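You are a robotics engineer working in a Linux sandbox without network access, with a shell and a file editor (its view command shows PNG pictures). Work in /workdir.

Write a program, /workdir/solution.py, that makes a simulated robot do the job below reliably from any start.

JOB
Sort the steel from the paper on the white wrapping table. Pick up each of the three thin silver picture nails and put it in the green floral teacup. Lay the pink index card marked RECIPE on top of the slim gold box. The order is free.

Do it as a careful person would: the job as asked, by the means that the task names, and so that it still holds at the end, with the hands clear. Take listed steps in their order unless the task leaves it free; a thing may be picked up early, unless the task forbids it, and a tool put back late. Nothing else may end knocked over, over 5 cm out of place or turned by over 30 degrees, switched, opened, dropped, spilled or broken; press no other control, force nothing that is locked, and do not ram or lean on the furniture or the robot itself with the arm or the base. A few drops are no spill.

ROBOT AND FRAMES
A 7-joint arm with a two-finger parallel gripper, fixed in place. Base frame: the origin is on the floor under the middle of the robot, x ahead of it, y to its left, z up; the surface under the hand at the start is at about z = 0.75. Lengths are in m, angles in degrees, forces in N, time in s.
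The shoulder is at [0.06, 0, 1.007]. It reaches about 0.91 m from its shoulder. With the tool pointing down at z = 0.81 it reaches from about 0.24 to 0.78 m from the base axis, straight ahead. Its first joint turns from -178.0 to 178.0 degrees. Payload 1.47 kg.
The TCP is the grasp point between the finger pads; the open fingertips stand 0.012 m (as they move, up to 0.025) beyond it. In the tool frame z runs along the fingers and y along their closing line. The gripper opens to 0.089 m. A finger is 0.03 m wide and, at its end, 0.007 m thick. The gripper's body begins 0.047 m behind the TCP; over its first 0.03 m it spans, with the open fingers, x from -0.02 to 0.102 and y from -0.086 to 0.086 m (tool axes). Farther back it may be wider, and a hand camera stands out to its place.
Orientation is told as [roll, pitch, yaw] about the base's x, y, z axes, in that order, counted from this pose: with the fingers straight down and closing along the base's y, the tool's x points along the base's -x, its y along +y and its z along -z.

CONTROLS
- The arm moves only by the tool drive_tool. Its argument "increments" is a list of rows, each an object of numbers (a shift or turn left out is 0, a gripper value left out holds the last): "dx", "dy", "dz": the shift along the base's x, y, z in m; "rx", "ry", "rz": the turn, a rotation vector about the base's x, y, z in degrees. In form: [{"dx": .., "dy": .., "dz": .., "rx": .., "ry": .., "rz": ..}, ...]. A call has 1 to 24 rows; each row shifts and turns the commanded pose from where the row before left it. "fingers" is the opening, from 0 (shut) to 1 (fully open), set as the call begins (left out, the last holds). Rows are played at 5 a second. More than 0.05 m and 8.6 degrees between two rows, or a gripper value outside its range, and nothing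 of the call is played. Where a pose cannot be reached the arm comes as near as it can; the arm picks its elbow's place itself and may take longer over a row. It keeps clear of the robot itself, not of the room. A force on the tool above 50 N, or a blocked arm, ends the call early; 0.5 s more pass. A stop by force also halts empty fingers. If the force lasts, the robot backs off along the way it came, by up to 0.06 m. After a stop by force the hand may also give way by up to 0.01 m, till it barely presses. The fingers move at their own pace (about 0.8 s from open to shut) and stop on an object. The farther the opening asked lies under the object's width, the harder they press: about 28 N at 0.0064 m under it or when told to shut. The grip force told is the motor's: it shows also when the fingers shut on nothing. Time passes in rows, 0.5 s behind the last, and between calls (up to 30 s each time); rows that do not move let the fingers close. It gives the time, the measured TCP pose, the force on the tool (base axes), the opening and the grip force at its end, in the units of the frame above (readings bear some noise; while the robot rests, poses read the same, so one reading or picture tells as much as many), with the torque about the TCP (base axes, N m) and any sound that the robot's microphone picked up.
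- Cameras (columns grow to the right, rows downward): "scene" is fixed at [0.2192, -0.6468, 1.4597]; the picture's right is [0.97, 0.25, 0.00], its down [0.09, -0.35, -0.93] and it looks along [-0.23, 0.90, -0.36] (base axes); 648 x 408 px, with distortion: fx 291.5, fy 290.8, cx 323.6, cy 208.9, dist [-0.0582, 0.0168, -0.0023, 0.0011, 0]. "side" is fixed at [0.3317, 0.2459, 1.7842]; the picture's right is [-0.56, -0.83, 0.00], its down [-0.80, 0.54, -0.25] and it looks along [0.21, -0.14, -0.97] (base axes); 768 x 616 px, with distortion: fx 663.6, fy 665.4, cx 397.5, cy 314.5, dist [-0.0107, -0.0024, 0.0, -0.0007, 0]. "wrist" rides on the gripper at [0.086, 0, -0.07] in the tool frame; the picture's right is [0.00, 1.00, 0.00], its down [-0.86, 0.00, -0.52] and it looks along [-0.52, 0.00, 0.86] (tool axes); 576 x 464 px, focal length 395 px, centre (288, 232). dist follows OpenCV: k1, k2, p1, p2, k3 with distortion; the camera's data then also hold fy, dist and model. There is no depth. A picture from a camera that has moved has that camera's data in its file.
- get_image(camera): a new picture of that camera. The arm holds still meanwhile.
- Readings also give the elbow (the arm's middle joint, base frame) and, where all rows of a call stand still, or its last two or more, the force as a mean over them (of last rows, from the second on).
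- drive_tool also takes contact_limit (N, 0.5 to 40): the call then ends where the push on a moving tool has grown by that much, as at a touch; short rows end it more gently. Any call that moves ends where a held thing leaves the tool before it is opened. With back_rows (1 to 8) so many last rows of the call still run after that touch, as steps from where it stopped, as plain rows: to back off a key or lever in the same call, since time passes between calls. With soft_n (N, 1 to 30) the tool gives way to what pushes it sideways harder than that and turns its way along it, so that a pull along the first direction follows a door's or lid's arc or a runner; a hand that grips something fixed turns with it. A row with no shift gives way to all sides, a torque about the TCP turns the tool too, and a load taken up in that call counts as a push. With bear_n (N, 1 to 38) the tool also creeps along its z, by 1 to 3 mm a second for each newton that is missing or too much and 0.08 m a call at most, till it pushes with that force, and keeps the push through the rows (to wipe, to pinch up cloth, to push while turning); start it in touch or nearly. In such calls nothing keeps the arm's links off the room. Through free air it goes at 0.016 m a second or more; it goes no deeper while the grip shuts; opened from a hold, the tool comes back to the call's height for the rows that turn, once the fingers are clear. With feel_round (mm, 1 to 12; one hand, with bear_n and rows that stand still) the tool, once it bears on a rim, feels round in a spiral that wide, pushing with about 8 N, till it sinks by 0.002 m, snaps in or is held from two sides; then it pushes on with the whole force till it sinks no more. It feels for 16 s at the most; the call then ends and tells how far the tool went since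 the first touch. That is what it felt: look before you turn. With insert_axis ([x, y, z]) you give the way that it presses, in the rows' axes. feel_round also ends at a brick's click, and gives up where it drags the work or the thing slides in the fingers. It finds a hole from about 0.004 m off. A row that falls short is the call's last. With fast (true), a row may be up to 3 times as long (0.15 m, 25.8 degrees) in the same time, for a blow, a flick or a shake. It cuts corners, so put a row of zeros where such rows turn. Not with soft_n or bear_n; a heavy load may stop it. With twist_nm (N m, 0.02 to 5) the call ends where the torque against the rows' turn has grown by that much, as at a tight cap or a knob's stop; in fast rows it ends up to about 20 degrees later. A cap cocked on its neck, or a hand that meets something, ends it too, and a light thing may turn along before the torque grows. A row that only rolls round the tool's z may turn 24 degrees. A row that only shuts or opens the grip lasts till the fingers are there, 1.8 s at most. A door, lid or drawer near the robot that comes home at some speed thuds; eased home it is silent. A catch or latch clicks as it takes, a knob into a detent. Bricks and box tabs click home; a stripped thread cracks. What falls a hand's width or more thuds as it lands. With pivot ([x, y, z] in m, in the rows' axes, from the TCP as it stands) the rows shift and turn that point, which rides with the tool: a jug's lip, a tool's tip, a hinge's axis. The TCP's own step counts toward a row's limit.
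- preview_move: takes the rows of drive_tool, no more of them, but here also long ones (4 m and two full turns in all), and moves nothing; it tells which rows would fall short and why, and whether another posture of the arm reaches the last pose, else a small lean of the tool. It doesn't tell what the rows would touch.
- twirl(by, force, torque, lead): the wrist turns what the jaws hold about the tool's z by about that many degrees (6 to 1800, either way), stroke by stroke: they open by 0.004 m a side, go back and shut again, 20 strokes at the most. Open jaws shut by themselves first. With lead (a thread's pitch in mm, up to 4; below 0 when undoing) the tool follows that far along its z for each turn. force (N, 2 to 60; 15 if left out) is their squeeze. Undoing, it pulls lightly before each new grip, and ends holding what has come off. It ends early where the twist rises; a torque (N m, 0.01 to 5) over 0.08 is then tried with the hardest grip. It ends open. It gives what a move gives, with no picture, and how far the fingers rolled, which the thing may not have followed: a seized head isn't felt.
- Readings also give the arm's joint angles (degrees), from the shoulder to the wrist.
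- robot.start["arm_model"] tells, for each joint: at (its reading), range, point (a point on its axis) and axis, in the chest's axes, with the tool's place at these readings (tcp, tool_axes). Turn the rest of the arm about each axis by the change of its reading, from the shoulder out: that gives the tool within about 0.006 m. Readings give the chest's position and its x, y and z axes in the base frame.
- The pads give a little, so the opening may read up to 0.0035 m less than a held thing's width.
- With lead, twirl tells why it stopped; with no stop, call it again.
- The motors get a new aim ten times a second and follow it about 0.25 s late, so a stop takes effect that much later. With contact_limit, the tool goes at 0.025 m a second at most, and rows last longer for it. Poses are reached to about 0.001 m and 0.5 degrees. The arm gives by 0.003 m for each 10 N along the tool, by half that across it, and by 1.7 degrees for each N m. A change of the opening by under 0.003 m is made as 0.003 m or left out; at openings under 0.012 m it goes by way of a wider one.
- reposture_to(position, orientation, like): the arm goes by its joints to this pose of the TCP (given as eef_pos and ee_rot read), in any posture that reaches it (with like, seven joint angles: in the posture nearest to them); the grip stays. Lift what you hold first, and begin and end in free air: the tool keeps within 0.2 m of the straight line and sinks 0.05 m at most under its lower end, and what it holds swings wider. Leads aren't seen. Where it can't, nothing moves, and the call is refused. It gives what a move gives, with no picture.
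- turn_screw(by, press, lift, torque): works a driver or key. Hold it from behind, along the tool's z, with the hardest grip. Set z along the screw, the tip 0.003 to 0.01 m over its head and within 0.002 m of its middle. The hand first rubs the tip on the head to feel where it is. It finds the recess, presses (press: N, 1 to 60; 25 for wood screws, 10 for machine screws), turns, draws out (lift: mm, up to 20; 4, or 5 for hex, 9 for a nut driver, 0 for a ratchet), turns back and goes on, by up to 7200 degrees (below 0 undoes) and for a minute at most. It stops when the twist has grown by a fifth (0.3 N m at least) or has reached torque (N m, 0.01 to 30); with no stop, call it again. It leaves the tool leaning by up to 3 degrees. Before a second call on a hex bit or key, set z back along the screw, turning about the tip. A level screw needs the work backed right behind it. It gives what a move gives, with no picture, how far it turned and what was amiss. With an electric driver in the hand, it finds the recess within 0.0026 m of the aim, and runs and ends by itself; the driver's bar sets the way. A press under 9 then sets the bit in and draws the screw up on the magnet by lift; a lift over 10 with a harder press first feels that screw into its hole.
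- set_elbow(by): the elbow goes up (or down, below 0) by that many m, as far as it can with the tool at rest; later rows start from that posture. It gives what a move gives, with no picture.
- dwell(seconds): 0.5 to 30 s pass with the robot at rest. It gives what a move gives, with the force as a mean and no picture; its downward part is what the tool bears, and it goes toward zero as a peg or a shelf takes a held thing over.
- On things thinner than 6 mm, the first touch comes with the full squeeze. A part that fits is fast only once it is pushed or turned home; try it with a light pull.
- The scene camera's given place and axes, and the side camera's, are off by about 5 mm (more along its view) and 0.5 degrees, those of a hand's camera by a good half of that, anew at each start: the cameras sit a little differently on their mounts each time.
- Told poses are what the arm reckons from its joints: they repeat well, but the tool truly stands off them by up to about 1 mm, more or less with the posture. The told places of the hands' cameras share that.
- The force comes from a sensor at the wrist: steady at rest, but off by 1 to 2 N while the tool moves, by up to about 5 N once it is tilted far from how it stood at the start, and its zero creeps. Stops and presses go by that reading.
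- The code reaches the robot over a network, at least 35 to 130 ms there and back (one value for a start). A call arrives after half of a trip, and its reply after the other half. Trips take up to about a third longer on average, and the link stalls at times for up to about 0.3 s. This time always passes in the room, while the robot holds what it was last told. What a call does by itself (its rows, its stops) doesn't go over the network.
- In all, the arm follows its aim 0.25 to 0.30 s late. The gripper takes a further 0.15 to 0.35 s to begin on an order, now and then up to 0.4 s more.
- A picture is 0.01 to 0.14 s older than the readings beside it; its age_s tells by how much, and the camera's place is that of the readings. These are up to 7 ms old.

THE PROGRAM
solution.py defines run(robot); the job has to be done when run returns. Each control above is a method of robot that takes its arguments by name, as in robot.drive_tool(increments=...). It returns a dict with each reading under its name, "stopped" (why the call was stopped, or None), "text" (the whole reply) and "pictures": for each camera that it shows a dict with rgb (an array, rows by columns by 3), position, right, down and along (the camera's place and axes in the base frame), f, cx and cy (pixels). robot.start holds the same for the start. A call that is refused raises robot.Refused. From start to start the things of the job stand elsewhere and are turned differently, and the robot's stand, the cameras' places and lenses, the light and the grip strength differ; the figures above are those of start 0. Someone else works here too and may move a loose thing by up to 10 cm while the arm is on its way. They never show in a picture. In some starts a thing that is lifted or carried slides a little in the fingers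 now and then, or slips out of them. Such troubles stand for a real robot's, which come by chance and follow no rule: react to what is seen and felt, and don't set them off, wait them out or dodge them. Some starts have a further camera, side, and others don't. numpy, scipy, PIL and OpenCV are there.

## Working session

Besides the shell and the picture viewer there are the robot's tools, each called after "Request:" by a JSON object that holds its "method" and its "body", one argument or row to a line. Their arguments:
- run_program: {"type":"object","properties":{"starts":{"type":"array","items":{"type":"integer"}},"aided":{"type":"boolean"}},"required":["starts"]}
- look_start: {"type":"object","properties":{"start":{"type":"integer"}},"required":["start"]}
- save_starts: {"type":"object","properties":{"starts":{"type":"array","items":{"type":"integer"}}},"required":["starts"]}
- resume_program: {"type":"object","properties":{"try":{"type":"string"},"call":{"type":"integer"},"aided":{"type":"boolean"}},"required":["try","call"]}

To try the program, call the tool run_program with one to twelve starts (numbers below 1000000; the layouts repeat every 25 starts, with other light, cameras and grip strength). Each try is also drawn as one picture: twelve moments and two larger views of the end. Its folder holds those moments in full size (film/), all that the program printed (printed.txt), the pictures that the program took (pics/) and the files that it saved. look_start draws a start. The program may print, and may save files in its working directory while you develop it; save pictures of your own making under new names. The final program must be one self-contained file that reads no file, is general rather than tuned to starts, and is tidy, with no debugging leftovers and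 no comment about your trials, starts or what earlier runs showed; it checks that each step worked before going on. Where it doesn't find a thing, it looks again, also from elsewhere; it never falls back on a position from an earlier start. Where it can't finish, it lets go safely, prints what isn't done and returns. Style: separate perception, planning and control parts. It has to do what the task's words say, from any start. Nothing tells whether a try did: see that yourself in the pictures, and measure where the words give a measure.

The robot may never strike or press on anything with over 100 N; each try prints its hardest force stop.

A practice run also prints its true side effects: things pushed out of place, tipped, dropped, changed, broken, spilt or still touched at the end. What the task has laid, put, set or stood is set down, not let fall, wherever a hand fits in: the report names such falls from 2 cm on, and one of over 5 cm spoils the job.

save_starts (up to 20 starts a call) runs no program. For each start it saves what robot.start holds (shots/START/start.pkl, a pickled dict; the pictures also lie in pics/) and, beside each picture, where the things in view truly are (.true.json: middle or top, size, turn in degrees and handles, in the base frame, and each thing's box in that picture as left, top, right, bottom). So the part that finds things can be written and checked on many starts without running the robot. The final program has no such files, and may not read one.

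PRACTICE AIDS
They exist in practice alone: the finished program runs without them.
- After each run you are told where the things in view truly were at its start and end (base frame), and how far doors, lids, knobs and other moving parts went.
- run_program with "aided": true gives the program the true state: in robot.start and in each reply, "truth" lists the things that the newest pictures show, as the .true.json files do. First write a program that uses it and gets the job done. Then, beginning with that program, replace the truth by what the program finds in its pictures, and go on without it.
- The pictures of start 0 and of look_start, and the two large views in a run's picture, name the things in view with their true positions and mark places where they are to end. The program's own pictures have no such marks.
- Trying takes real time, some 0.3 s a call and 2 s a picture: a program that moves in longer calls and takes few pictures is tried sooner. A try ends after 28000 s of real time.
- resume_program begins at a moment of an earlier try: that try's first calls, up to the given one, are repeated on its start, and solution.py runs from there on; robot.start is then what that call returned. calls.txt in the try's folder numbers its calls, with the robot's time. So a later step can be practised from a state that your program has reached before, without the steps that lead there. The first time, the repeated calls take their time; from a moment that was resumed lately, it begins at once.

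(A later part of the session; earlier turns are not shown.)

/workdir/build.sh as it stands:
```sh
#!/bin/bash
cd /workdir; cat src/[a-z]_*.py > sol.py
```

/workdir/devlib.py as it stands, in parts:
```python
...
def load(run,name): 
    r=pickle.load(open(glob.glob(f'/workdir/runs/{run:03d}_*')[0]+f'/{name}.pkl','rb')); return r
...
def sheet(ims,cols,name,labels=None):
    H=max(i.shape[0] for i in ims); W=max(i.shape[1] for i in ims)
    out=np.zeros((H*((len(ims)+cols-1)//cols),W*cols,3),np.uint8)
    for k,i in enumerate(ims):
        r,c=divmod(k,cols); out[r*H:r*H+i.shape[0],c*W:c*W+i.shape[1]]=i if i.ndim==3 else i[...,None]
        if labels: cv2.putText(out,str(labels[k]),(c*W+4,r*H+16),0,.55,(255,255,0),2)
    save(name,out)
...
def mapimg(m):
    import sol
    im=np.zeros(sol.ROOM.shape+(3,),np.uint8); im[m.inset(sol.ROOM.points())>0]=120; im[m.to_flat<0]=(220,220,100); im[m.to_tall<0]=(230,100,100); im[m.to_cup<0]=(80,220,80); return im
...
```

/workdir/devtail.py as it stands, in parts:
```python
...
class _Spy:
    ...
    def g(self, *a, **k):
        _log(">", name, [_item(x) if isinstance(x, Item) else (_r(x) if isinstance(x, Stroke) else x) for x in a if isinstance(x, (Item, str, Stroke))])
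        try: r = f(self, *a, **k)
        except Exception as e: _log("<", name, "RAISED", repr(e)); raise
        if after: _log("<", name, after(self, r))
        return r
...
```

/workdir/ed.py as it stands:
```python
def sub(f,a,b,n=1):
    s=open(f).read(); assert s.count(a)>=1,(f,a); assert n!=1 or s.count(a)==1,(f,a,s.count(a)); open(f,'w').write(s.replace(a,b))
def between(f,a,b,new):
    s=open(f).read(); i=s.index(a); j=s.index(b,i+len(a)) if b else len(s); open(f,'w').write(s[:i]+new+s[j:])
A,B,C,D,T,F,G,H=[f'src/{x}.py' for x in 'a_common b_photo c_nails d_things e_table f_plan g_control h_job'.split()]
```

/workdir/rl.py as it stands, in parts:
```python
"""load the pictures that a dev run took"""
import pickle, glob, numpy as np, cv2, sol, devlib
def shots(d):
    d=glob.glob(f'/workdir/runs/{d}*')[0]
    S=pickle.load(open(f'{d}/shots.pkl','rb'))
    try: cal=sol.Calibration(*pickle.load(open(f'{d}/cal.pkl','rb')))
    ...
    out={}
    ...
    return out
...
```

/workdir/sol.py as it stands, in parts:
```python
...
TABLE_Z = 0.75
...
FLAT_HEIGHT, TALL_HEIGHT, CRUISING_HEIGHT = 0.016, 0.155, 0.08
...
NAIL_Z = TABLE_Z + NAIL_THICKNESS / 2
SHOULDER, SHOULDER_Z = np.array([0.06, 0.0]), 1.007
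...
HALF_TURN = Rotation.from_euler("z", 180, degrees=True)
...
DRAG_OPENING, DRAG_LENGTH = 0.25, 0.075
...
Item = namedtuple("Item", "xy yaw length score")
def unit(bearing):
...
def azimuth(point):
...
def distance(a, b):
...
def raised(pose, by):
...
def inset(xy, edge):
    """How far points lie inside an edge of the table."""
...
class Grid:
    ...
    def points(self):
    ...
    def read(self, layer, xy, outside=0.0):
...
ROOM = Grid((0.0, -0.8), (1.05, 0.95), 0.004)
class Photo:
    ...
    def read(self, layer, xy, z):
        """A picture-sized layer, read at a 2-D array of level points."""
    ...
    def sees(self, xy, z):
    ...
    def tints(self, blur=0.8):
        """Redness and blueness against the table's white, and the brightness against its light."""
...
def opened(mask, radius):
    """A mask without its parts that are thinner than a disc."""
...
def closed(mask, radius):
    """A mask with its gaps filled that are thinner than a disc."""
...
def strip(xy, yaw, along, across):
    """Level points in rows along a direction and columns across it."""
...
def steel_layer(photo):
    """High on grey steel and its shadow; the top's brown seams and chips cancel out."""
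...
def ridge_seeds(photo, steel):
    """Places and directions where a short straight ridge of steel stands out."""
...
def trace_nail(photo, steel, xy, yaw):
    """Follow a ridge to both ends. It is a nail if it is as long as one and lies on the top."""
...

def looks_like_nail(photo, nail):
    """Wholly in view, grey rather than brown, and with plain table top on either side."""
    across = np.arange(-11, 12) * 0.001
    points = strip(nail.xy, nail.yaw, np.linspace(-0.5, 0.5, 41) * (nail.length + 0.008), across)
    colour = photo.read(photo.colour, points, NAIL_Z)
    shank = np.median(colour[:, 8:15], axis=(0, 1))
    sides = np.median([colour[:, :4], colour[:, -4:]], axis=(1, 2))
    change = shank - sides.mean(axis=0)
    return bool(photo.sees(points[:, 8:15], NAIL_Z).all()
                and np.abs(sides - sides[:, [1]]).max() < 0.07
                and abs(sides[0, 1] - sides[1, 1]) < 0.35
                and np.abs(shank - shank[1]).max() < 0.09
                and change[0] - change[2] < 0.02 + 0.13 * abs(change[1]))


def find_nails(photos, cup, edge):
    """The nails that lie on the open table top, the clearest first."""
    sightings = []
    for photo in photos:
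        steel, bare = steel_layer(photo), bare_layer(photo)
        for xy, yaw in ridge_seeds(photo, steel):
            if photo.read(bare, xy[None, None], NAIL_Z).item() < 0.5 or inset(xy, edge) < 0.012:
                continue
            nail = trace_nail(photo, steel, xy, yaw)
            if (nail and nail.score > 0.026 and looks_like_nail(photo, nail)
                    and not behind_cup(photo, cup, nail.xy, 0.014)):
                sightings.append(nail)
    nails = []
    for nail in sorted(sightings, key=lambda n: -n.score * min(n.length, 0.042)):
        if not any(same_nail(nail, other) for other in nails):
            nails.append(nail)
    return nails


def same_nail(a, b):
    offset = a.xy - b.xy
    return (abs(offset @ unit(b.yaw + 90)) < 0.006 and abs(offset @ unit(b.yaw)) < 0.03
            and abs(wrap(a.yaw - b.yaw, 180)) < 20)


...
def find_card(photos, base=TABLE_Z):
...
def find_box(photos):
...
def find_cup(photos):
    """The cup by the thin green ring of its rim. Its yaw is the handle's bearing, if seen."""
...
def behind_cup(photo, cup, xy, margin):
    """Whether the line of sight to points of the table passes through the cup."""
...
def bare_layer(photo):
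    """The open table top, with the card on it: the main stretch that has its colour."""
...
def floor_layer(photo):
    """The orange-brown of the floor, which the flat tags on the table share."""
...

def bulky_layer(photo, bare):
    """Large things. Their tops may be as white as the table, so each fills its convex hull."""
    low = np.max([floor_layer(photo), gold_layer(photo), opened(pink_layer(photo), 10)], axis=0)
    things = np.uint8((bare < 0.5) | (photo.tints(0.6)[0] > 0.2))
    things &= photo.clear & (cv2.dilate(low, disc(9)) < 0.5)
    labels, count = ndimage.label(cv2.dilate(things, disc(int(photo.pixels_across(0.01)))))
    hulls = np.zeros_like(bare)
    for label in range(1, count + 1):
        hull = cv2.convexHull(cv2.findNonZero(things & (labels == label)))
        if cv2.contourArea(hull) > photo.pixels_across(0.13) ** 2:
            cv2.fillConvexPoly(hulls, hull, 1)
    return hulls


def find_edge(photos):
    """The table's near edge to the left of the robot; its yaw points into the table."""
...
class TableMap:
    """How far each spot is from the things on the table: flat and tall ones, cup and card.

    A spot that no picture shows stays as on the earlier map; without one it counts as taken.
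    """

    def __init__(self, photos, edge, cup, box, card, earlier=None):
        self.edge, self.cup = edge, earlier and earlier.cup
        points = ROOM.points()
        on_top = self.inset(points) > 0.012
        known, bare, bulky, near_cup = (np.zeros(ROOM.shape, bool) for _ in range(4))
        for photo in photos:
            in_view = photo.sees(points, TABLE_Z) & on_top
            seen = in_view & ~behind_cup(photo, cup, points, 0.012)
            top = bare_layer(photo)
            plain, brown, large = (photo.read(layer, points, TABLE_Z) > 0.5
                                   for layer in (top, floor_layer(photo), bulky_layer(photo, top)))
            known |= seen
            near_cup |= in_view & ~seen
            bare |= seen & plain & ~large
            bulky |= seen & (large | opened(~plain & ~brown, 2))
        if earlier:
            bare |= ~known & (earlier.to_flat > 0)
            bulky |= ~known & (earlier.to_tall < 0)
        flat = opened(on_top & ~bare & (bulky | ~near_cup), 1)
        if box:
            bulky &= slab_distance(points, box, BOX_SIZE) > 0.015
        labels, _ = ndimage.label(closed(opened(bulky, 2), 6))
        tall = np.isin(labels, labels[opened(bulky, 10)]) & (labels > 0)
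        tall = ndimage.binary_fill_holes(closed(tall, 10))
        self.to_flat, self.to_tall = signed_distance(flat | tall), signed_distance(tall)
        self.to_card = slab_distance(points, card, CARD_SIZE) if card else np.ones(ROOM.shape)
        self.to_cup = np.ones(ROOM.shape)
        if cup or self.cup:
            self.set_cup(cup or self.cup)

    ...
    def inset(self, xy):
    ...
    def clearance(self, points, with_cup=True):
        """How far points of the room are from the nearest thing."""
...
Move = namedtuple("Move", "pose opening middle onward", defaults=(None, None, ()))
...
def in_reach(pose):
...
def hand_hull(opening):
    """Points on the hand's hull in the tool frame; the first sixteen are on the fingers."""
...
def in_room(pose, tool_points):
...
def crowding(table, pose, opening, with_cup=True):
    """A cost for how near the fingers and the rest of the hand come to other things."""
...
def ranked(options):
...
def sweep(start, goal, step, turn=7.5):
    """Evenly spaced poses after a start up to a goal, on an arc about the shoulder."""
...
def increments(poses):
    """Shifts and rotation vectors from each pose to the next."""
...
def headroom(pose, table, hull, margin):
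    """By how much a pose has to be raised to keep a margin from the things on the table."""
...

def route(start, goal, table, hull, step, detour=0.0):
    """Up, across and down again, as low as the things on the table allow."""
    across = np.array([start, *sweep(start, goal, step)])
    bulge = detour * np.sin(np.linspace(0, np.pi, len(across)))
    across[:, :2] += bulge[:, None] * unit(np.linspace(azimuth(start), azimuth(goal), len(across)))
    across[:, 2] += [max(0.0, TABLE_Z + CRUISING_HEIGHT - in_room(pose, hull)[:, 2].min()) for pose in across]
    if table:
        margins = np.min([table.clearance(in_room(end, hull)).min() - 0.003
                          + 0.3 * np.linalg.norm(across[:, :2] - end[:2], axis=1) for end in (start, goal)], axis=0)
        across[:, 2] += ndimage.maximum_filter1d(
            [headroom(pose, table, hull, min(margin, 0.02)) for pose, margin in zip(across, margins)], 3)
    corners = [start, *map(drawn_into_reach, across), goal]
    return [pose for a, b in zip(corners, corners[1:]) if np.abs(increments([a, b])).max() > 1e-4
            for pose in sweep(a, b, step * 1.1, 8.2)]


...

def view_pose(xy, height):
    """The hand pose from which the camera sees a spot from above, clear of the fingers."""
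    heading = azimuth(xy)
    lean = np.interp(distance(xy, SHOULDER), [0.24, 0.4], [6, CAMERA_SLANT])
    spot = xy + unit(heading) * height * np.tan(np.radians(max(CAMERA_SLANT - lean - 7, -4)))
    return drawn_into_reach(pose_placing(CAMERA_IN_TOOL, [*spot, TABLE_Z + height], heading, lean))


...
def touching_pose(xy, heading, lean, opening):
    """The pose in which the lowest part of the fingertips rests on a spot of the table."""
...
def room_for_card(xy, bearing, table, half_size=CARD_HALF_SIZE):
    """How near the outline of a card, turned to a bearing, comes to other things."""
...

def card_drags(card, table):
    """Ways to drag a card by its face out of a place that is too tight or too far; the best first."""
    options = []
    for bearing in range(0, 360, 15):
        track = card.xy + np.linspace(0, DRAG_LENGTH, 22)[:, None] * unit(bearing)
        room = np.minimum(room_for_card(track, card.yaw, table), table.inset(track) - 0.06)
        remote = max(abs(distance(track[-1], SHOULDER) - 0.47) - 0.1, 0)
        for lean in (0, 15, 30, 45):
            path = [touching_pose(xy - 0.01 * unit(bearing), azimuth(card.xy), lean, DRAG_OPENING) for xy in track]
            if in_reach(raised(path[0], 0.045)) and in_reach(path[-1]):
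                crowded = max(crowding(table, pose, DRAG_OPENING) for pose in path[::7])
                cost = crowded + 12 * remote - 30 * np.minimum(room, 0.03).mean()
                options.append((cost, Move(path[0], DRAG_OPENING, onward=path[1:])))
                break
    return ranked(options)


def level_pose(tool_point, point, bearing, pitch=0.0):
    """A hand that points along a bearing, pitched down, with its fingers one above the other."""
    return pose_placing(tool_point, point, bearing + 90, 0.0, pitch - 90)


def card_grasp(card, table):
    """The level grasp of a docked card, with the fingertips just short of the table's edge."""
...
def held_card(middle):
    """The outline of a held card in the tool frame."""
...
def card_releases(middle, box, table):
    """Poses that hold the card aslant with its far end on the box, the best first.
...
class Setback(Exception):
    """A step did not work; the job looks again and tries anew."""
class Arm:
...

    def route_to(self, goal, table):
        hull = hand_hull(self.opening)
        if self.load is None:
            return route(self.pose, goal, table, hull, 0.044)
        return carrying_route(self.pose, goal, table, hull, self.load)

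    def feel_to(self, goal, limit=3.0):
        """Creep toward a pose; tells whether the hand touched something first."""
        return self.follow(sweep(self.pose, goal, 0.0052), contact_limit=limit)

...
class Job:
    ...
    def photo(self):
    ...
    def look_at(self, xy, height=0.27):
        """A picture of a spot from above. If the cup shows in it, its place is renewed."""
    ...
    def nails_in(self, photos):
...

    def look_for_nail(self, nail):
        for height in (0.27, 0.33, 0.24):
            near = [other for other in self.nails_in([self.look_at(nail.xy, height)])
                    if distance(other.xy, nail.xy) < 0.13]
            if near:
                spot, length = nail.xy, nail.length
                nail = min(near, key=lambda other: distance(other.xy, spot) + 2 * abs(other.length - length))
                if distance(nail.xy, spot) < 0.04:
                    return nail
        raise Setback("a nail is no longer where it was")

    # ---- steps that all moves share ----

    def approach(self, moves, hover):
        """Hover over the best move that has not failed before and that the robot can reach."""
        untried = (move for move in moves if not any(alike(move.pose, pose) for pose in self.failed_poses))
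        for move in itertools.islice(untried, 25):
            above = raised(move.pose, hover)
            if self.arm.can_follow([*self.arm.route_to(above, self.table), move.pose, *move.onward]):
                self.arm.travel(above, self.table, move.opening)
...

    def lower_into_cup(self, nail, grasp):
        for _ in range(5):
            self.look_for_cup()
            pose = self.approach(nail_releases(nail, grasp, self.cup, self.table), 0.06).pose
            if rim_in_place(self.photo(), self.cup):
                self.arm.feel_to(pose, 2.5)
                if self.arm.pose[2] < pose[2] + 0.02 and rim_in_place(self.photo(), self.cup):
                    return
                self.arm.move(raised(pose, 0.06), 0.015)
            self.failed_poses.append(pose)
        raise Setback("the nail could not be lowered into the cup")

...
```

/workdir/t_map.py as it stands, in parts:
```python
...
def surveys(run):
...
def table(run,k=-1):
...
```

View /workdir/view/a.png

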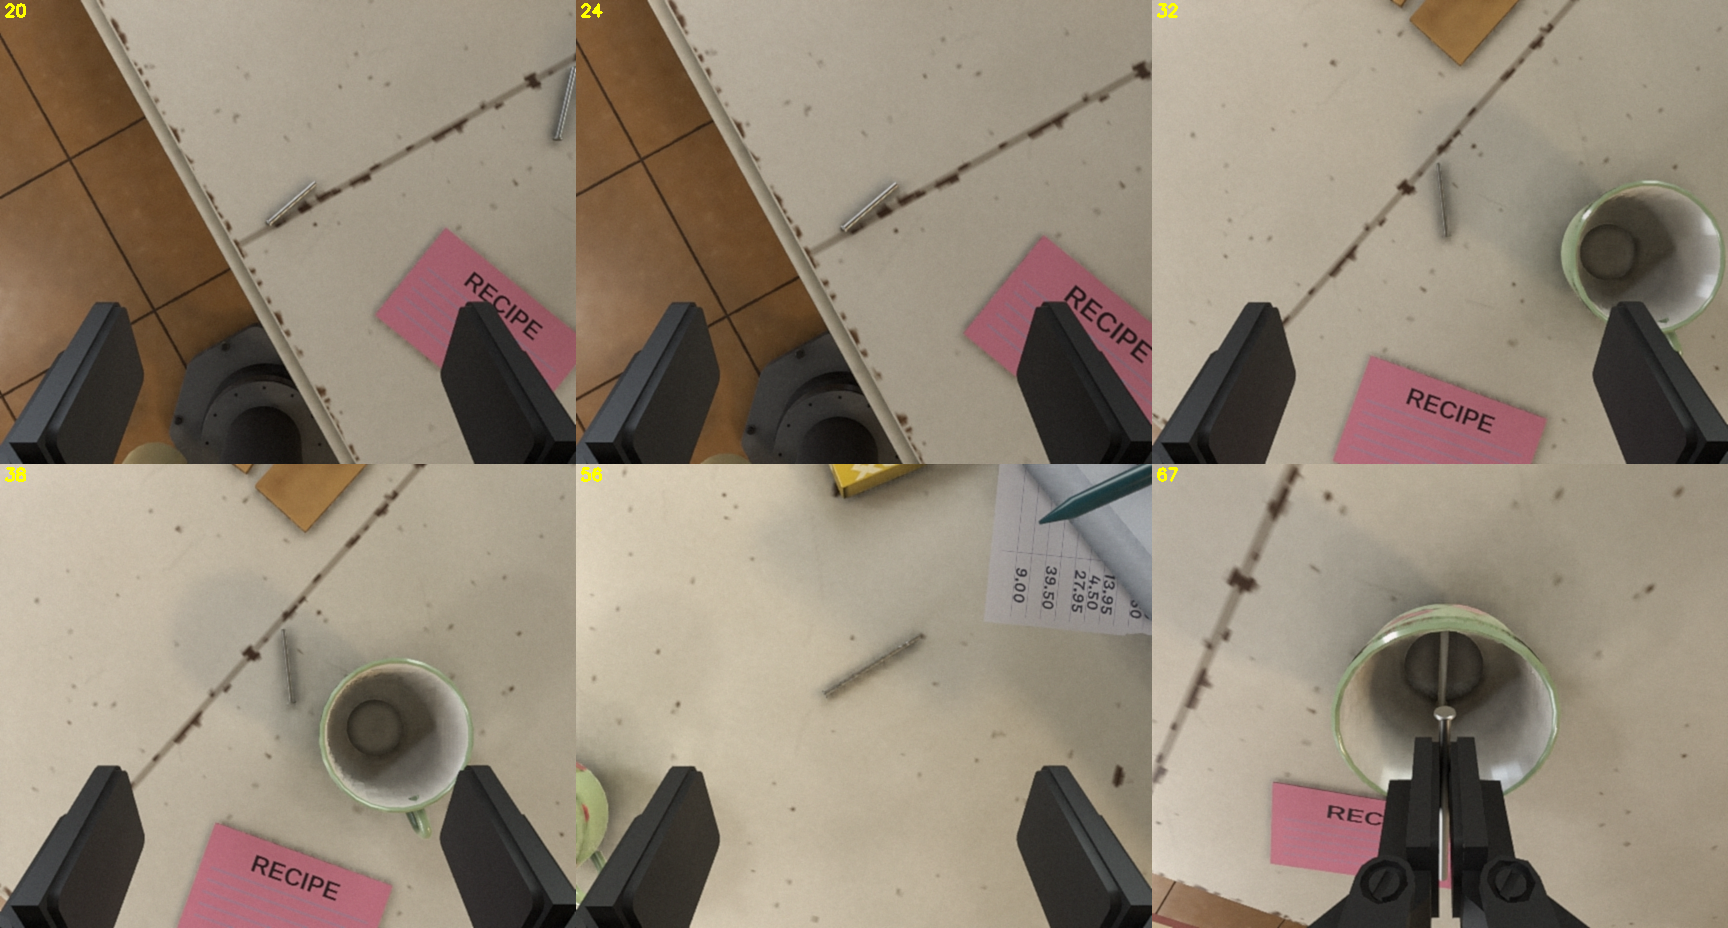

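```bash
cd /workdir; cat > t_cands.py <<'EOF'
"""cache traced candidates of all open-hand pictures, with truth"""
import rl,sol,numpy as np,cv2,glob,pickle,sys,os
from sol import *
from multiprocessing import Pool
def one(d):
    name=os.path.basename(d); S=rl.shots(name); out=[]; tr=[]
    box=None
    for n,s in S.items():
        for t in s['truth'] or []:
            if 'gold' in t['name'] and box is None: box=t['centre']
    edge=Item(np.array([box[0]-.56,0]),0,0,0)
    for n,s in S.items():
        if s['width']<.08 or s['pos'][2]<.87 or n>330: continue
        p=rl.photo(s); T=s['truth'] or []
        nails=[t for t in T if 'nail' in t['name'] and t['centre'][2]<.754]
        cup=[t for t in T if 'cup' in t['name']]
        cup=Item(np.array(cup[0]['centre'][:2])-.014*unit(cup[0]['yaw']),0,0,0) if cup else None
        steel,bare=steel_layer(p),bare_layer(p)
        vis=[]
        for t in nails:
            pts=strip(np.array(t['centre'][:2]),t['yaw'],np.linspace(-.5,.5,21)*(t['size'][0]+.012),np.arange(-5,6)*.001)
            if p.sees(pts,NAIL_Z).all() and not behind_cup(p,cup,np.array(t['centre'][:2]),.014): vis.append(t); tr.append((name,n,tuple(t['centre']),t['size'][0],s['pos'][2]))
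        for xy,yaw in ridge_seeds(p,steel):
            if p.read(bare,xy[None,None],NAIL_Z).item()<.5 or inset(xy,edge)<.012: continue
            c=trace_nail(p,steel,xy,yaw)
            if not c or behind_cup(p,cup,c.xy,.014): continue
            m=[t for t in nails if same_nail(c,Item(np.array(t['centre'][:2]),t['yaw'],0,0))]
            pts=strip(c.xy,c.yaw,np.linspace(-.5,.5,41)*(c.length+.008),np.arange(-18,19)*.001)
            out.append(dict(run=name,n=n,c=tuple(c),true=m[0] if m else None,vis=bool(m and m[0] in vis),col=p.read(p.colour,pts,NAIL_Z),sees=p.sees(pts,NAIL_Z),ok=looks_like_nail(p,c),z=s['pos'][2],
               crop=p.read(p.rgb,strip(c.xy,c.yaw,np.arange(-50,51)*.001,np.arange(-18,19)*.001),NAIL_Z)))
    return out,tr
if __name__=='__main__':
    cv2.setNumThreads(1)
    D=sorted(glob.glob('runs/015_*')+glob.glob('runs/016_*'))
    with Pool(2) as p: R=p.map(one,D,1)
    pickle.dump((sum((r[0] for r in R),[]),sum((r[1] for r in R),[])),open('cands.pkl','wb'))
EOF
time python3 t_cands.py; python3 - <<'EOF'
import rl,glob,os,numpy as np,sol,re
from sol import *
# in-hand position of the held thing, first against last picture while held
for d in sorted(glob.glob('runs/015_*')+glob.glob('runs/016_*')):
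    S=rl.shots(os.path.basename(d)); row=[];cur=[]
    for n,s in S.items():
        held=[]
        if .001<s['width']<.007:
            R=(Rotation.from_euler("xyz",s['rot'],degrees=True)*HALF_TURN).as_matrix()*[1,-1,-1]
            held=[((np.array(t['centre'])-s['pos'])@R*1000).round().astype(int)[[0,2]].tolist() for t in s['truth'] if ('nail' in t['name'] or 'index' in t['name']) and np.linalg.norm(np.array(t['centre'])-s['pos'])<(.05 if s['width']>.0038 else .09) and t['centre'][2]>.7665 and abs(((np.array(t['centre'])-s['pos'])@R)[1])<.003]
        if held: cur.append(held[0])
        elif cur and s['width']>.007: row.append(f'{cur[0]}>{cur[-1]}' if np.abs(np.array(cur[0])-cur[-1]).max()>2 else str(cur[0])); cur=[]
    print(d[-3:],' '.join(row).replace(', ',','))
EOF
```

```text
125 [3,23] [1,22] [-20,24] [2,66]
126 [1,22] [2,23] [4,26] [2,63]
127 [-1,22] [0,22] [-19,23] [0,62]
128 [-1,22] [1,22] [-18,23] [0,66]
129 [-2,23] [-3,23] [-21,23] [0,64]
130 [1,23] [-17,25] [-19,23] [-1,63]
131 [0,23] [1,23] [-19,25] [2,61]
132 [-1,22] [0,23] [-20,23] [1,62]
133 [0,23] [1,23] [-20,23] [-1,69]
134 [0,23] [-1,23] [1,32] [0,64]
135 [-1,23] [-1,22] [-20,23] [-1,65]
136 [-11,24] [-2,23] [-21,23] [-1,69]
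137 [-1,24] [0,23] [-18,24] [1,61]
138 [-2,25] [-2,23] [-18,22] [3,65]
139 [1,22] [1,24] [4,26] [0,67]
140 [5,27] [-13,23] [-21,24] [-1,66]
141 [-3,24] [0,23] [-18,23] [1,67]
142 [1,23] [0,22] [-18,23] [1,64]
143 [-1,23] [-6,24] [-20,23] [37,-6] [37,-6] [42,5] [21,49] [24,28]
144 [-1,23] [0,23] [-19,25] [0,65]
145 [0,22] [0,23] [-20,23] [0,59]
146 [1,23] [1,23] [-18,23] [0,67]
147 [-2,23] [-2,22] [-19,23] [3,66]
148 [-2,23] [0,23] [-19,23] [0,62]
real	1m31.227s
user	2m51.531s
sys	0m1.258s
```

```bash
cd /workdir; cat > t_tune.py <<'EOF'
import pickle,numpy as np,devlib,cv2,collections
C,TR=pickle.load(open('cands.pkl','rb'))
print(len(C),len(TR))
def feats(c):
    col=c['col']; shank=np.median(col[:,15:22],axis=(0,1))
    sides=[]
    for f in (col[:,3:11],col[:,26:34]):
        f=f.reshape(-1,3); sides.append(np.median(f[f[:,1]>=np.median(f[:,1])],axis=0))
    sides=np.array(sides); ch=shank-sides.mean(0)
    return dict(tint=np.abs(sides-sides[:,[1]]).max(),diff=abs(sides[0,1]-sides[1,1]),grey=np.abs(shank-shank[1]).max(),brown=ch[0]-ch[2]-.13*abs(ch[1]),score=c['c'][3],dark=ch[1])
def new(c):
    f=feats(c); return c['sees'][:,15:22].all() and f['tint']<.07 and f['diff']<.3 and f['grey']<.09 and f['brown']<.02 and f['score']>.026
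old=lambda c:c['ok'] and c['c'][3]>.026
for name,t in (('old',old),('new',new)):
    hit={(c['run'],c['n'],tuple(c['true']['centre'])) for c in C if c['true'] and t(c)}
    miss=[x for x in TR if x[:3] not in hit]
    false={(c['run'],c['n'],tuple(np.round(c['c'][0],2))):c for c in C if not c['true'] and t(c)}
    print(name,'miss',len(miss),[(m[0][-3:],m[1],m[3],round(m[4],2)) for m in miss],'false',len(false))
F=list(false.values()); 
for c in F: print(c['run'][-3:],c['n'],np.round(c['c'][0],3),round(c['c'][2],3),{k:round(float(v),3) for k,v in feats(c).items()})
T=[c for c in C if c['vis']]
for k in feats(T[0]): print(k,np.percentile([feats(c)[k] for c in T],[0,1,5,50,95,99,100]).round(3))
best={}
for c in T:
    if new(c):
        k=(c['run'],c['n'],tuple(c['true']['centre'])); s=c['c'][3]*min(c['c'][2],.042)
        if k not in best or s>best[k][0]: best[k]=(s,c)
E=[(round(c['c'][2]-c['true']['size'][0],3),c) for _,c in best.values()]
print(sorted(collections.Counter(e for e,_ in E).items()))
bad=[c for e,c in E if e<-.003 or e>.007]
devlib.sheet([cv2.resize(c['crop'],None,fx=3,fy=3) for c in F+bad],16,'view/a.png',[f"F{c['run'][-3:]}" for c in F]+[f"{c['run'][-3:]} {c['c'][2]*1000:.0f}/{c['true']['size'][0]*1000:.0f}" for c in bad])
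EOF
python3 t_tune.py
```

```text
3586 320
old miss 38 [('128', 21, 0.075, 0.92), ('128', 39, 0.075, 0.92), ('140', 3, 0.042, 1.03), ('140', 5, 0.042, 1.03), ('140', 20, 0.042, 0.92), ('140', 22, 0.042, 0.98), ('140', 24, 0.042, 0.89), ('140', 26, 0.042, 0.92), ('140', 28, 0.042, 0.98), ('140', 30, 0.042, 0.89), ('140', 109, 0.042, 1.0), ('140', 133, 0.042, 0.98), ('140', 147, 0.042, 0.92), ('140', 149, 0.042, 0.98), ('140', 167, 0.042, 0.92), ('140', 169, 0.042, 0.98), ('140', 175, 0.042, 0.98), ('140', 177, 0.042, 0.89), ('140', 179, 0.042, 1.03), ('140', 181, 0.042, 1.03), ('140', 196, 0.042, 0.92), ('140', 198, 0.042, 0.98), ('140', 200, 0.042, 0.89), ('140', 202, 0.042, 0.92), ('140', 204, 0.042, 0.98), ('140', 206, 0.042, 0.88), ('140', 208, 0.042, 1.01), ('140', 226, 0.042, 0.99), ('140', 244, 0.042, 0.92), ('140', 246, 0.042, 0.98), ('140', 248, 0.042, 0.88), ('140', 250, 0.042, 0.92), ('140', 252, 0.042, 0.98), ('140', 254, 0.042, 0.89), ('140', 256, 0.042, 1.02), ('140', 258, 0.042, 1.03), ('140', 271, 0.042, 1.03), ('148', 36, 0.05, 0.91)] false 4
new miss 6 [('128', 21, 0.075, 0.92), ('128', 39, 0.075, 0.92), ('140', 5, 0.042, 1.03), ('140', 181, 0.042, 1.03), ('140', 258, 0.042, 1.03), ('148', 36, 0.05, 0.91)] false 2
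143 38 [ 0.54  -0.204] 0.036 {'tint': 0.014, 'diff': 0.011, 'grey': 0.011, 'brown': -0.025, 'score': 0.028, 'dark': -0.045}
143 257 [ 0.54  -0.207] 0.038 {'tint': 0.021, 'diff': 0.007, 'grey': 0.01, 'brown': -0.028, 'score': 0.027, 'dark': -0.051}
tint [0.001 0.003 0.004 0.009 0.026 0.03  0.035]
diff [0.    0.001 0.006 0.032 0.09  0.102 0.126]
grey [0.002 0.004 0.006 0.022 0.051 0.06  0.078]
brown [-0.108 -0.097 -0.08  -0.049 -0.008  0.017  0.078]
score [0.01  0.033 0.042 0.067 0.095 0.108 0.125]
dark [-0.679 -0.618 -0.51  -0.241 -0.088 -0.037  0.007]
[(np.float64(-0.024), 1), (np.float64(-0.021), 1), (np.float64(-0.006), 1), (np.float64(-0.003), 1), (np.float64(-0.002), 2), (np.float64(-0.001), 6), (np.float64(0.0), 42), (np.float64(0.001), 77), (np.float64(0.002), 90), (np.float64(0.003), 45), (np.float64(0.004), 28), (np.float64(0.005), 15), (np.float64(0.006), 5)]
```

View /workdir/view/a.png

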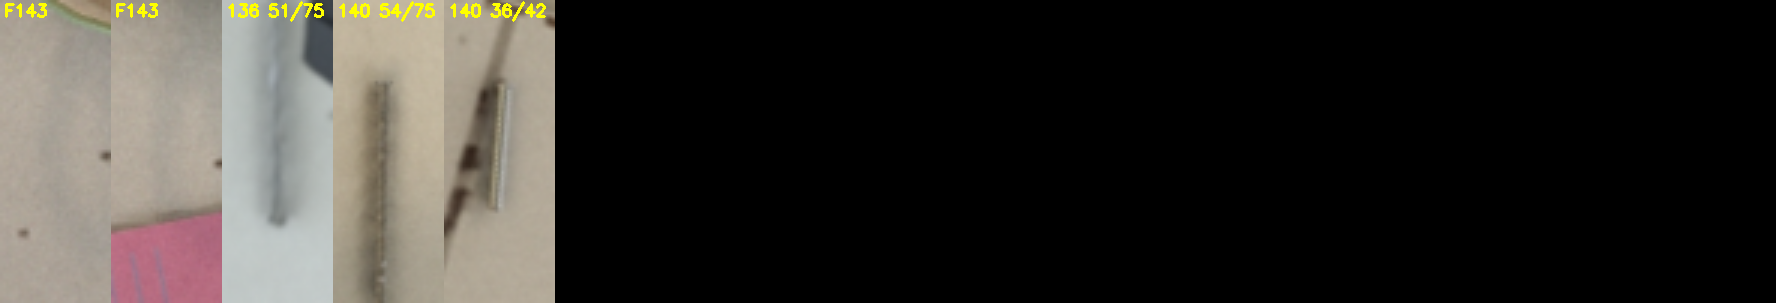

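```bash
cd /workdir; python3 - <<'EOF'
import rl,sol,numpy as np,cv2,devlib,glob,os
from sol import *
from t_map import surveys
S=rl.shots('016_start143')
for n in (3,5,16,18):
    p=rl.photo(S[n]); r,b,l=p.tints(2)
    pts=strip(np.array([.52,.36]),0,np.linspace(-.03,.03,9),np.linspace(-.04,.04,9)); s=p.sees(pts,.75)
    if s.any(): print(n,[np.percentile(p.read(x,pts,.75)[s],[5,50,95]).round(3) for x in (r,b,l)])
ims=[]
for d in sorted(glob.glob('runs/015_*')+glob.glob('runs/016_*')):
    run=os.path.basename(d); S=rl.shots(run); ph=[rl.photo(S[n]) for n in surveys(run)[0]]
    pts=ROOM.points(); best=np.full(ROOM.shape,-9.)
    for p in ph:
        ok=p.sees(pts,.75)&(p.read(bare_layer(p),pts,.75)>.5)
        best=np.where(ok,np.maximum(best,p.read(p.tints(2.5)[1],pts,.75)),best)
    im=np.zeros(ROOM.shape+(3,),np.uint8); im[best>-9]=110; im[(best<-.07)&(best>-9)]=(200,200,0); im[(best<-.11)&(best>-9)]=(255,0,0); ims.append(im[::-1,::-1].copy())
devlib.sheet(ims,4,'view/a.png',[d[-3:] for d in sorted(glob.glob('runs/015_*')+glob.glob('runs/016_*'))])
EOF
```

```text
3 [array([0.018, 0.02 , 0.024]), array([-0.079, -0.074, -0.07 ]), array([-0.066, -0.048, -0.034])]
5 [array([0.018, 0.022, 0.027]), array([-0.079, -0.072, -0.067]), array([-0.029, -0.018, -0.01 ])]
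16 [array([0.018, 0.022, 0.026]), array([-0.078, -0.072, -0.067]), array([-0.051, -0.043, -0.037])]
18 [array([0.019, 0.023, 0.026]), array([-0.082, -0.078, -0.072]), array([-0.136, -0.114, -0.1  ])]
```

View /workdir/view/a.png

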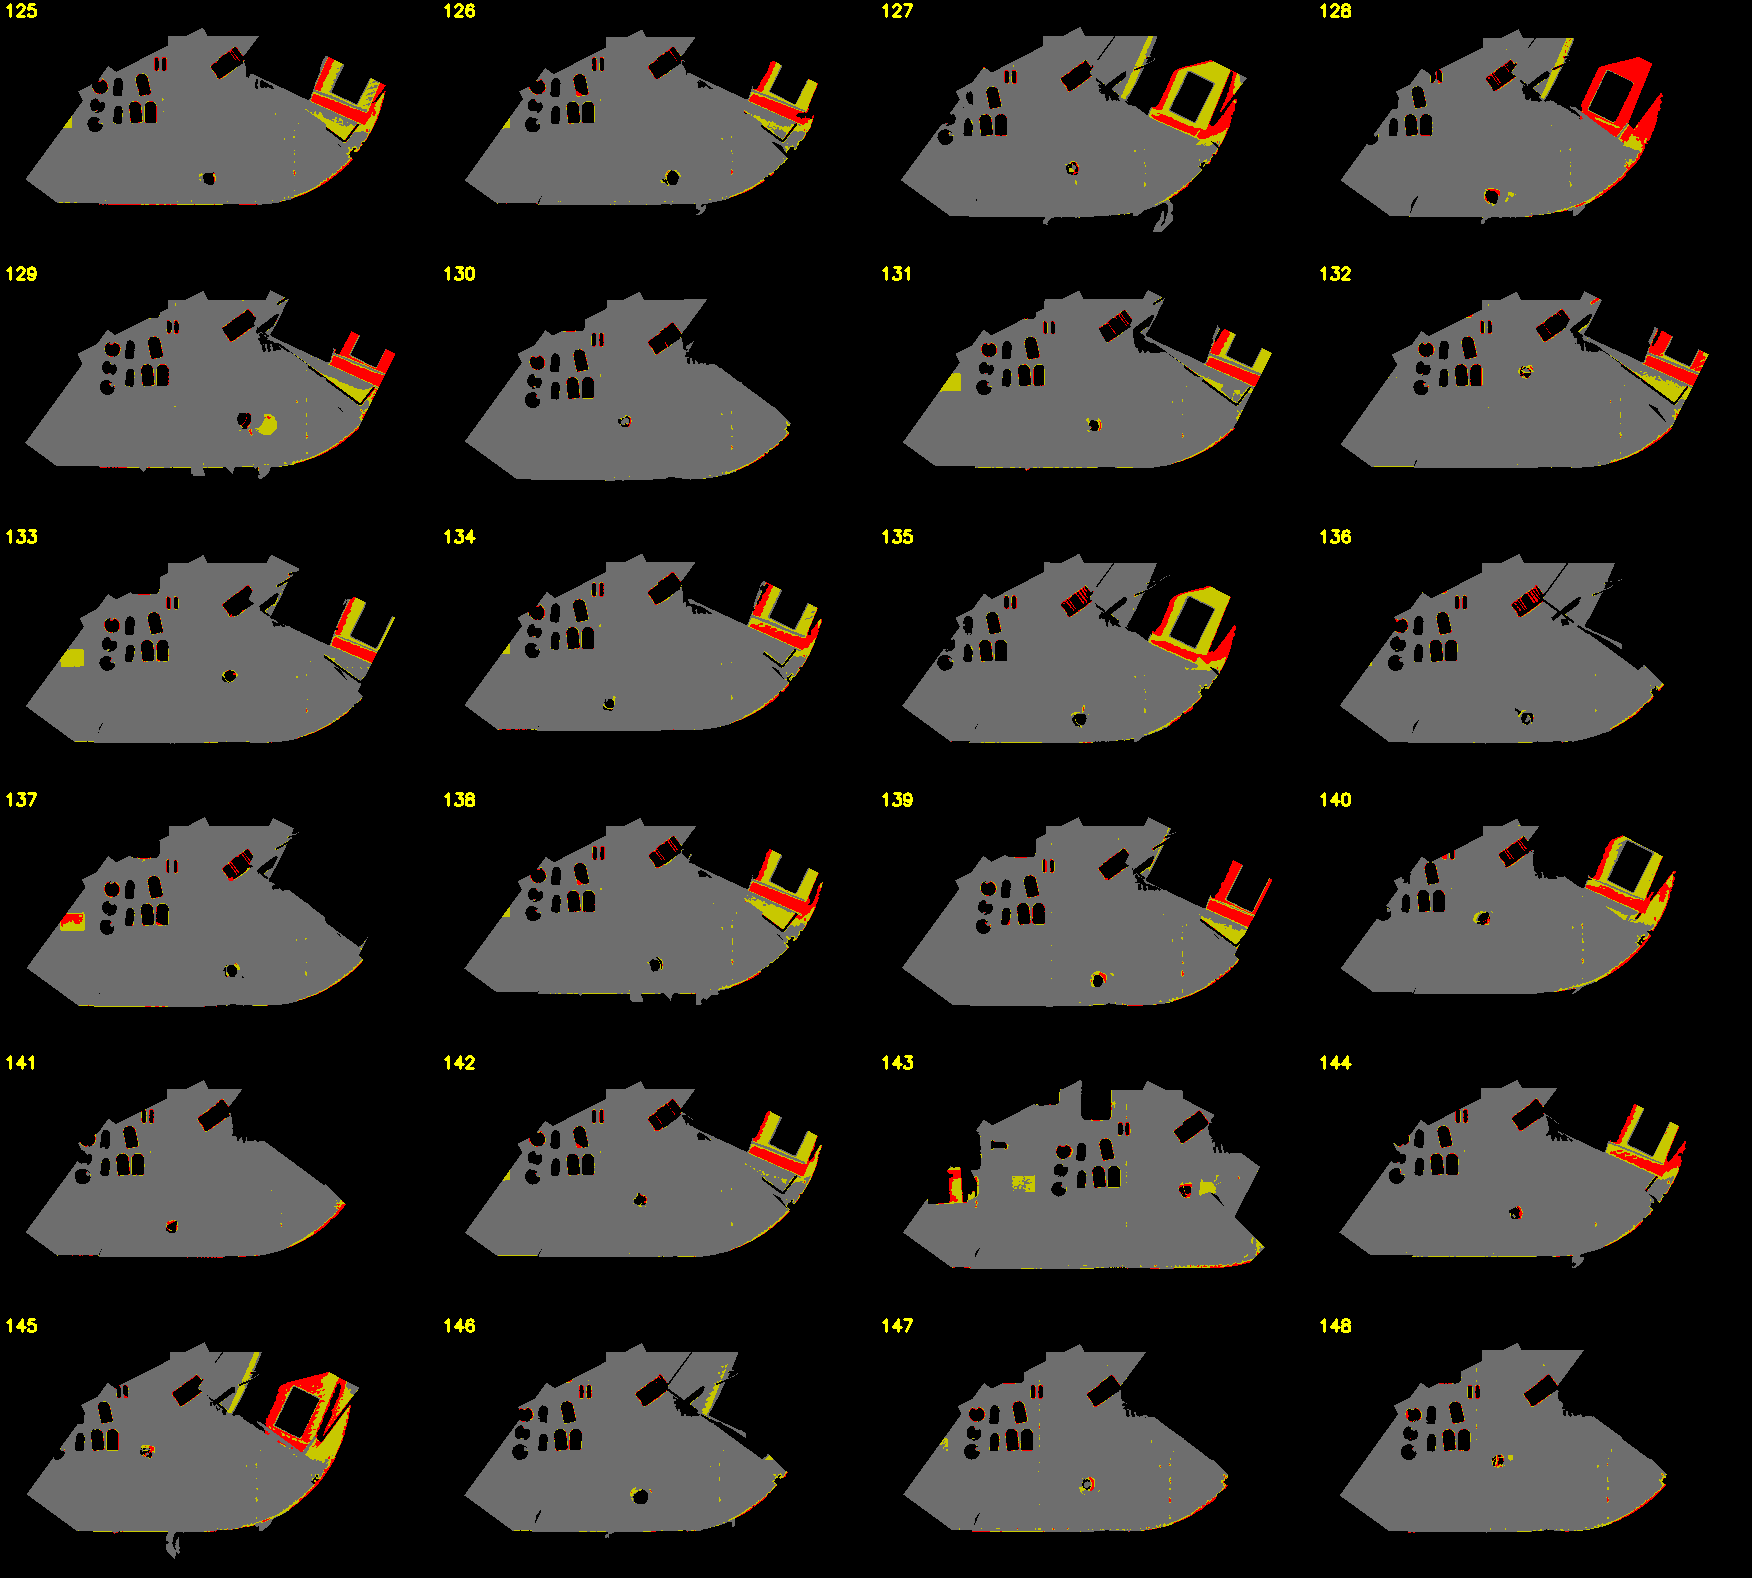

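```bash
cd /workdir; python3 - <<'EOF'
from ed import *
between(C,'def looks_like_nail','def find_nails','''def looks_like_nail(photo, nail):
    """Wholly in view, grey rather than brown, and with table top on either side.

    A seam may run along one side, so each side is judged by its brighter half.
    """
    along = np.linspace(-0.5, 0.5, 41) * (nail.length + 0.008)
    body, left, right = (strip(nail.xy, nail.yaw, along, np.arange(*span) * 0.001)
                         for span in ((-3, 4), (8, 16), (-15, -7)))
    shank = np.median(photo.read(photo.colour, body, NAIL_Z), axis=(0, 1))
    sides = [photo.read(photo.colour, side, NAIL_Z) for side in (left, right)]
    sides = np.array([np.median(side[side[..., 1] >= np.median(side[..., 1])], axis=0) for side in sides])
    change = shank - sides.mean(axis=0)
    return bool(photo.sees(body, NAIL_Z).all()
                and np.abs(sides - sides[:, [1]]).max() < 0.07
                and abs(sides[0, 1] - sides[1, 1]) < 0.3
                and np.abs(shank - shank[1]).max() < 0.09
                and change[0] - change[2] < 0.02 + 0.13 * abs(change[1]))


''')
sub(C,'nail.score > 0.026','nail.score > 0.029')
sub(T,'def bulky_layer(photo, bare):','''def cream_layer(photo):
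    """Cream paper: yellower than the table top, and brighter than a warm shadow."""
    _, blue, light = photo.tints(2.5)
    return np.float32(opened((blue < -0.055) & (light > -0.17), 8))


def bulky_layer(photo, bare):''')
sub(T,'''            plain, brown, large = (photo.read(layer, points, TABLE_Z) > 0.5
                                   for layer in (top, floor_layer(photo), bulky_layer(photo, top)))
''','''            layers = top, floor_layer(photo), cream_layer(photo), bulky_layer(photo, top)
            plain, brown, cream, large = (photo.read(layer, points, TABLE_Z) > 0.5 for layer in layers)
''')
sub(T,'bare |= seen & plain & ~large','bare |= seen & plain & ~cream & ~large')
sub(T,'''        if earlier:
            bare |= ~known & (earlier.to_flat > 0)
            bulky |= ~known & (earlier.to_tall < 0)
''','''        if earlier:
            bare |= ~known & (earlier.to_flat > 0)
            bulky |= ~known & (earlier.to_tall < 0)
        else:
            bulky |= opened(on_top & ~known & ~near_cup, 10)
''')
sub(T,"without one it counts as taken.","without one it counts as tall.")
sub(T,"tall = ndimage.binary_fill_holes(closed(tall, 10))","tall = closed(tall, 10)")
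between(F,'def route(','def view_pose','''def arched_route(start, goal, table, hull, step, detour):
    """Up, across and down again, as low as the things on the table allow."""
    across = np.array([start, *sweep(start, goal, step)])
    bulge = detour * np.sin(np.linspace(0, np.pi, len(across)))
    across[:, :2] += bulge[:, None] * unit(np.linspace(azimuth(start), azimuth(goal), len(across)))
    across[:, 2] += [max(0.0, TABLE_Z + CRUISING_HEIGHT - in_room(pose, hull)[:, 2].min()) for pose in across]
    if table:
        margins = np.min([table.clearance(in_room(end, hull)).min() - 0.003
                          + 0.3 * np.linalg.norm(across[:, :2] - end[:2], axis=1) for end in (start, goal)], axis=0)
        across[:, 2] += ndimage.maximum_filter1d(
            [headroom(pose, table, hull, min(margin, 0.02)) for pose, margin in zip(across, margins)], 3)
    corners = [start, *map(drawn_into_reach, across), goal]
    return [pose for a, b in zip(corners, corners[1:]) if np.abs(increments([a, b])).max() > 1e-4
            for pose in sweep(a, b, step * 1.1, 8.2)]


def route(start, goal, table, hull, load=None):
    """The route that best keeps away from tall things, and keeps a load over the clear table top."""
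    if table is None:
        return arched_route(start, goal, table, hull, 0.044, 0.0)
    hull, step = (hull, 0.044) if load is None else (np.vstack([hull, load]), 0.03)
    options = []
    for detour in np.array([0, -0.12, -0.25] if load is None else [0, -0.12, 0.12, -0.25]) * distance(start, goal):
        path = arched_route(start, goal, table, hull, step, detour)
        poses = [start, *path]
        gaps = np.array([ROOM.read(table.to_tall, in_room(pose, hull)[:, :2]).min() for pose in poses])
        risk = 30 * np.clip(0.04 - gaps, 0, 0.08)
        if load is not None:
            margin = 0.02 + np.linalg.norm(np.ptp(load, axis=0)) / 2
            xy = np.array([in_room(pose, load).mean(axis=0)[:2] for pose in poses])
            gaps = [table.inset(xy), *(ROOM.read(layer, xy) for layer in (table.to_cup, table.to_card, table.to_flat))]
            risk += [3, 3, 2, 1] @ np.clip(margin - np.array(gaps), 0, margin)
        options.append((risk.sum() + 0.3 * abs(detour), path))
    return ranked(options)[0]


''')
between(G,'    def route_to','    def feel_to','''    def route_to(self, goal, table):
        return route(self.pose, goal, table, hand_hull(self.opening), self.load)

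''')
between(F,'def card_drags','def level_pose','''def card_drags(card, table):
    """Ways to drag a card by its face out of a place that is too tight or too far; the best first."""
    options = []
    for bearing in range(0, 360, 15):
        track = card.xy + np.linspace(0, DRAG_LENGTH, 22)[:, None] * unit(bearing)
        room = np.minimum(room_for_card(track, card.yaw, table), table.inset(track) - 0.06)
        remote = max(abs(distance(track[-1], SHOULDER) - 0.47) - 0.1, 0)
        lead = 0.025 * np.cos(np.radians(bearing - card.yaw)) * unit(card.yaw)
        for lean in (0, 15, 30, 45):
            path = [touching_pose(xy + lead, azimuth(card.xy), lean, DRAG_OPENING) for xy in track]
            if in_reach(raised(path[0], 0.045)) and in_reach(path[-1]):
                crowded = max(crowding(table, pose, DRAG_OPENING) for pose in path[::7])
                cost = crowded + 12 * remote - 30 * np.minimum(room, 0.03).mean()
                options.append((cost, Move(path[0], DRAG_OPENING, onward=path[1:])))
                break
    return ranked(options)


''')
between(H,'    def look_for_nail','    # ---- steps that all','''    def look_for_nail(self, nail):
        """Look at a nail from close by, and from other sides till two sightings agree."""
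        sightings = [nail]
        for back, aside in ((0, 0), (0.03, 0.05), (0.03, -0.05), (0.06, 0)):
            bearing = azimuth(nail.xy)
            photo = self.look_at(nail.xy - back * unit(bearing) + aside * unit(bearing + 90))
            near = [other for other in self.nails_in([photo]) if distance(other.xy, nail.xy) < 0.13]
            if near:
                nail = min(near, key=lambda other: mismatch(other, sightings[-1]))
                if any(mismatch(nail, other) < 0.016 for other in sightings):
                    return nail
                sightings.append(nail)
        if len(sightings) == 1:
            raise Setback("a nail is no longer where it was")
        return nail

''')
sub(C,'def same_nail(a, b):','''def mismatch(a, b):
    return distance(a.xy, b.xy) + abs(a.length - b.length)


def same_nail(a, b):''')
sub(H,'''    def lower_into_cup(self, nail, grasp):
        for _ in range(5):''','''    def lower_into_cup(self, nail, grasp):
        for _ in range(4):''')
EOF
./build.sh; cat > t_map3.py <<'EOF'
import sys,cv2,numpy as np,devlib,time
from t_map import *
from multiprocessing import Pool
def one(run):
    S=rl.shots(run); T=None
    for k in (0,1):
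        ph=[rl.photo(S[n]) for n in surveys(run)[k]]
        edge=find_edge(ph); cup=find_cup(ph); box=find_box(ph); card=find_card(ph)
        T=TableMap(ph,edge,cup,box,card,T)
    im=devlib.mapimg(T); mid=np.array([0,0,.066])
    dock=Item(np.array([edge.xy[0]+.031,.43]),0,0,0); g=card_grasp(dock,T)
    t=time.time(); pose=card_releases(mid,box,T)[0].pose
    path=route(raised(g.pose,.04),raised(pose,.04),T,hand_hull(0),held_card(mid)); t=time.time()-t
    for p in path[::3]+[path[-1]]: cv2.polylines(im,[cv2.convexHull(np.array([devlib.ix(q) for q in in_room(p,held_card(mid))]))],True,(255,0,255))
    for p in path: cv2.circle(im,devlib.ix(in_room(p,np.array([[0,0,-.25]]))[0]),1,(0,0,255))
    d=in_room(pose,mid[None])[0][:2]-box.xy
    print(run[-3:],round(pose[3]),np.round([-d@unit(pose[3]-90),d@unit(pose[3])],3),len(path),'zmax',round(max(p[2] for p in path),3),'t',round(t,1),flush=True)
    return im[::-1,::-1].copy()
if __name__=='__main__':
    cv2.setNumThreads(1)
    with Pool(2) as p: ims=p.map(one,sys.argv[1:])
    devlib.sheet(ims,4,'view/a.png',[r[-3:] for r in sys.argv[1:]])
EOF
time python3 t_map3.py 015_start1{25,27,28,29,30,33,35,36} 016_start1{37,38,39,40,41,42,43,44,45,46,47,48}
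```

```text
129 36 [0.012 0.007] 34 zmax 0.891 t 0.1
125 37 [0.012 0.007] 38 zmax 0.991 t 0.1
130 36 [0.006 0.007] 32 zmax 0.891 t 0.1
127 37 [0.006 0.007] 37 zmax 0.989 t 0.1
133 35 [0.006 0.007] 34 zmax 0.891 t 0.2
128 36 [0.012 0.007] 32 zmax 0.92 t 0.1
135 37 [0.012 0.007] 30 zmax 0.891 t 0.1
138 37 [0.012 0.007] 38 zmax 0.991 t 0.1
136 35 [0.012 0.007] 31 zmax 0.891 t 0.1
139 35 [0.006 0.007] 34 zmax 0.891 t 0.1
137 35 [0.006 0.007] 34 zmax 0.891 t 0.2
140 37 [0.012 0.007] 36 zmax 0.991 t 0.1
141 36 [ 0.012 -0.   ] 37 zmax 0.989 t 0.2
144 35 [0.012 0.   ] 37 zmax 0.989 t 0.1
142 38 [0.012 0.007] 38 zmax 0.991 t 0.1
145 36 [0.012 0.007] 32 zmax 0.937 t 0.1
143 35 [0.012 0.007] 45 zmax 0.891 t 0.2
146 35 [ 0.006 -0.   ] 37 zmax 0.989 t 0.1
147 36 [0.006 0.007] 38 zmax 0.991 t 0.1
148 36 [0.006 0.007] 32 zmax 0.891 t 0.1
real	1m40.069s
user	3m2.504s
sys	0m1.427s
```

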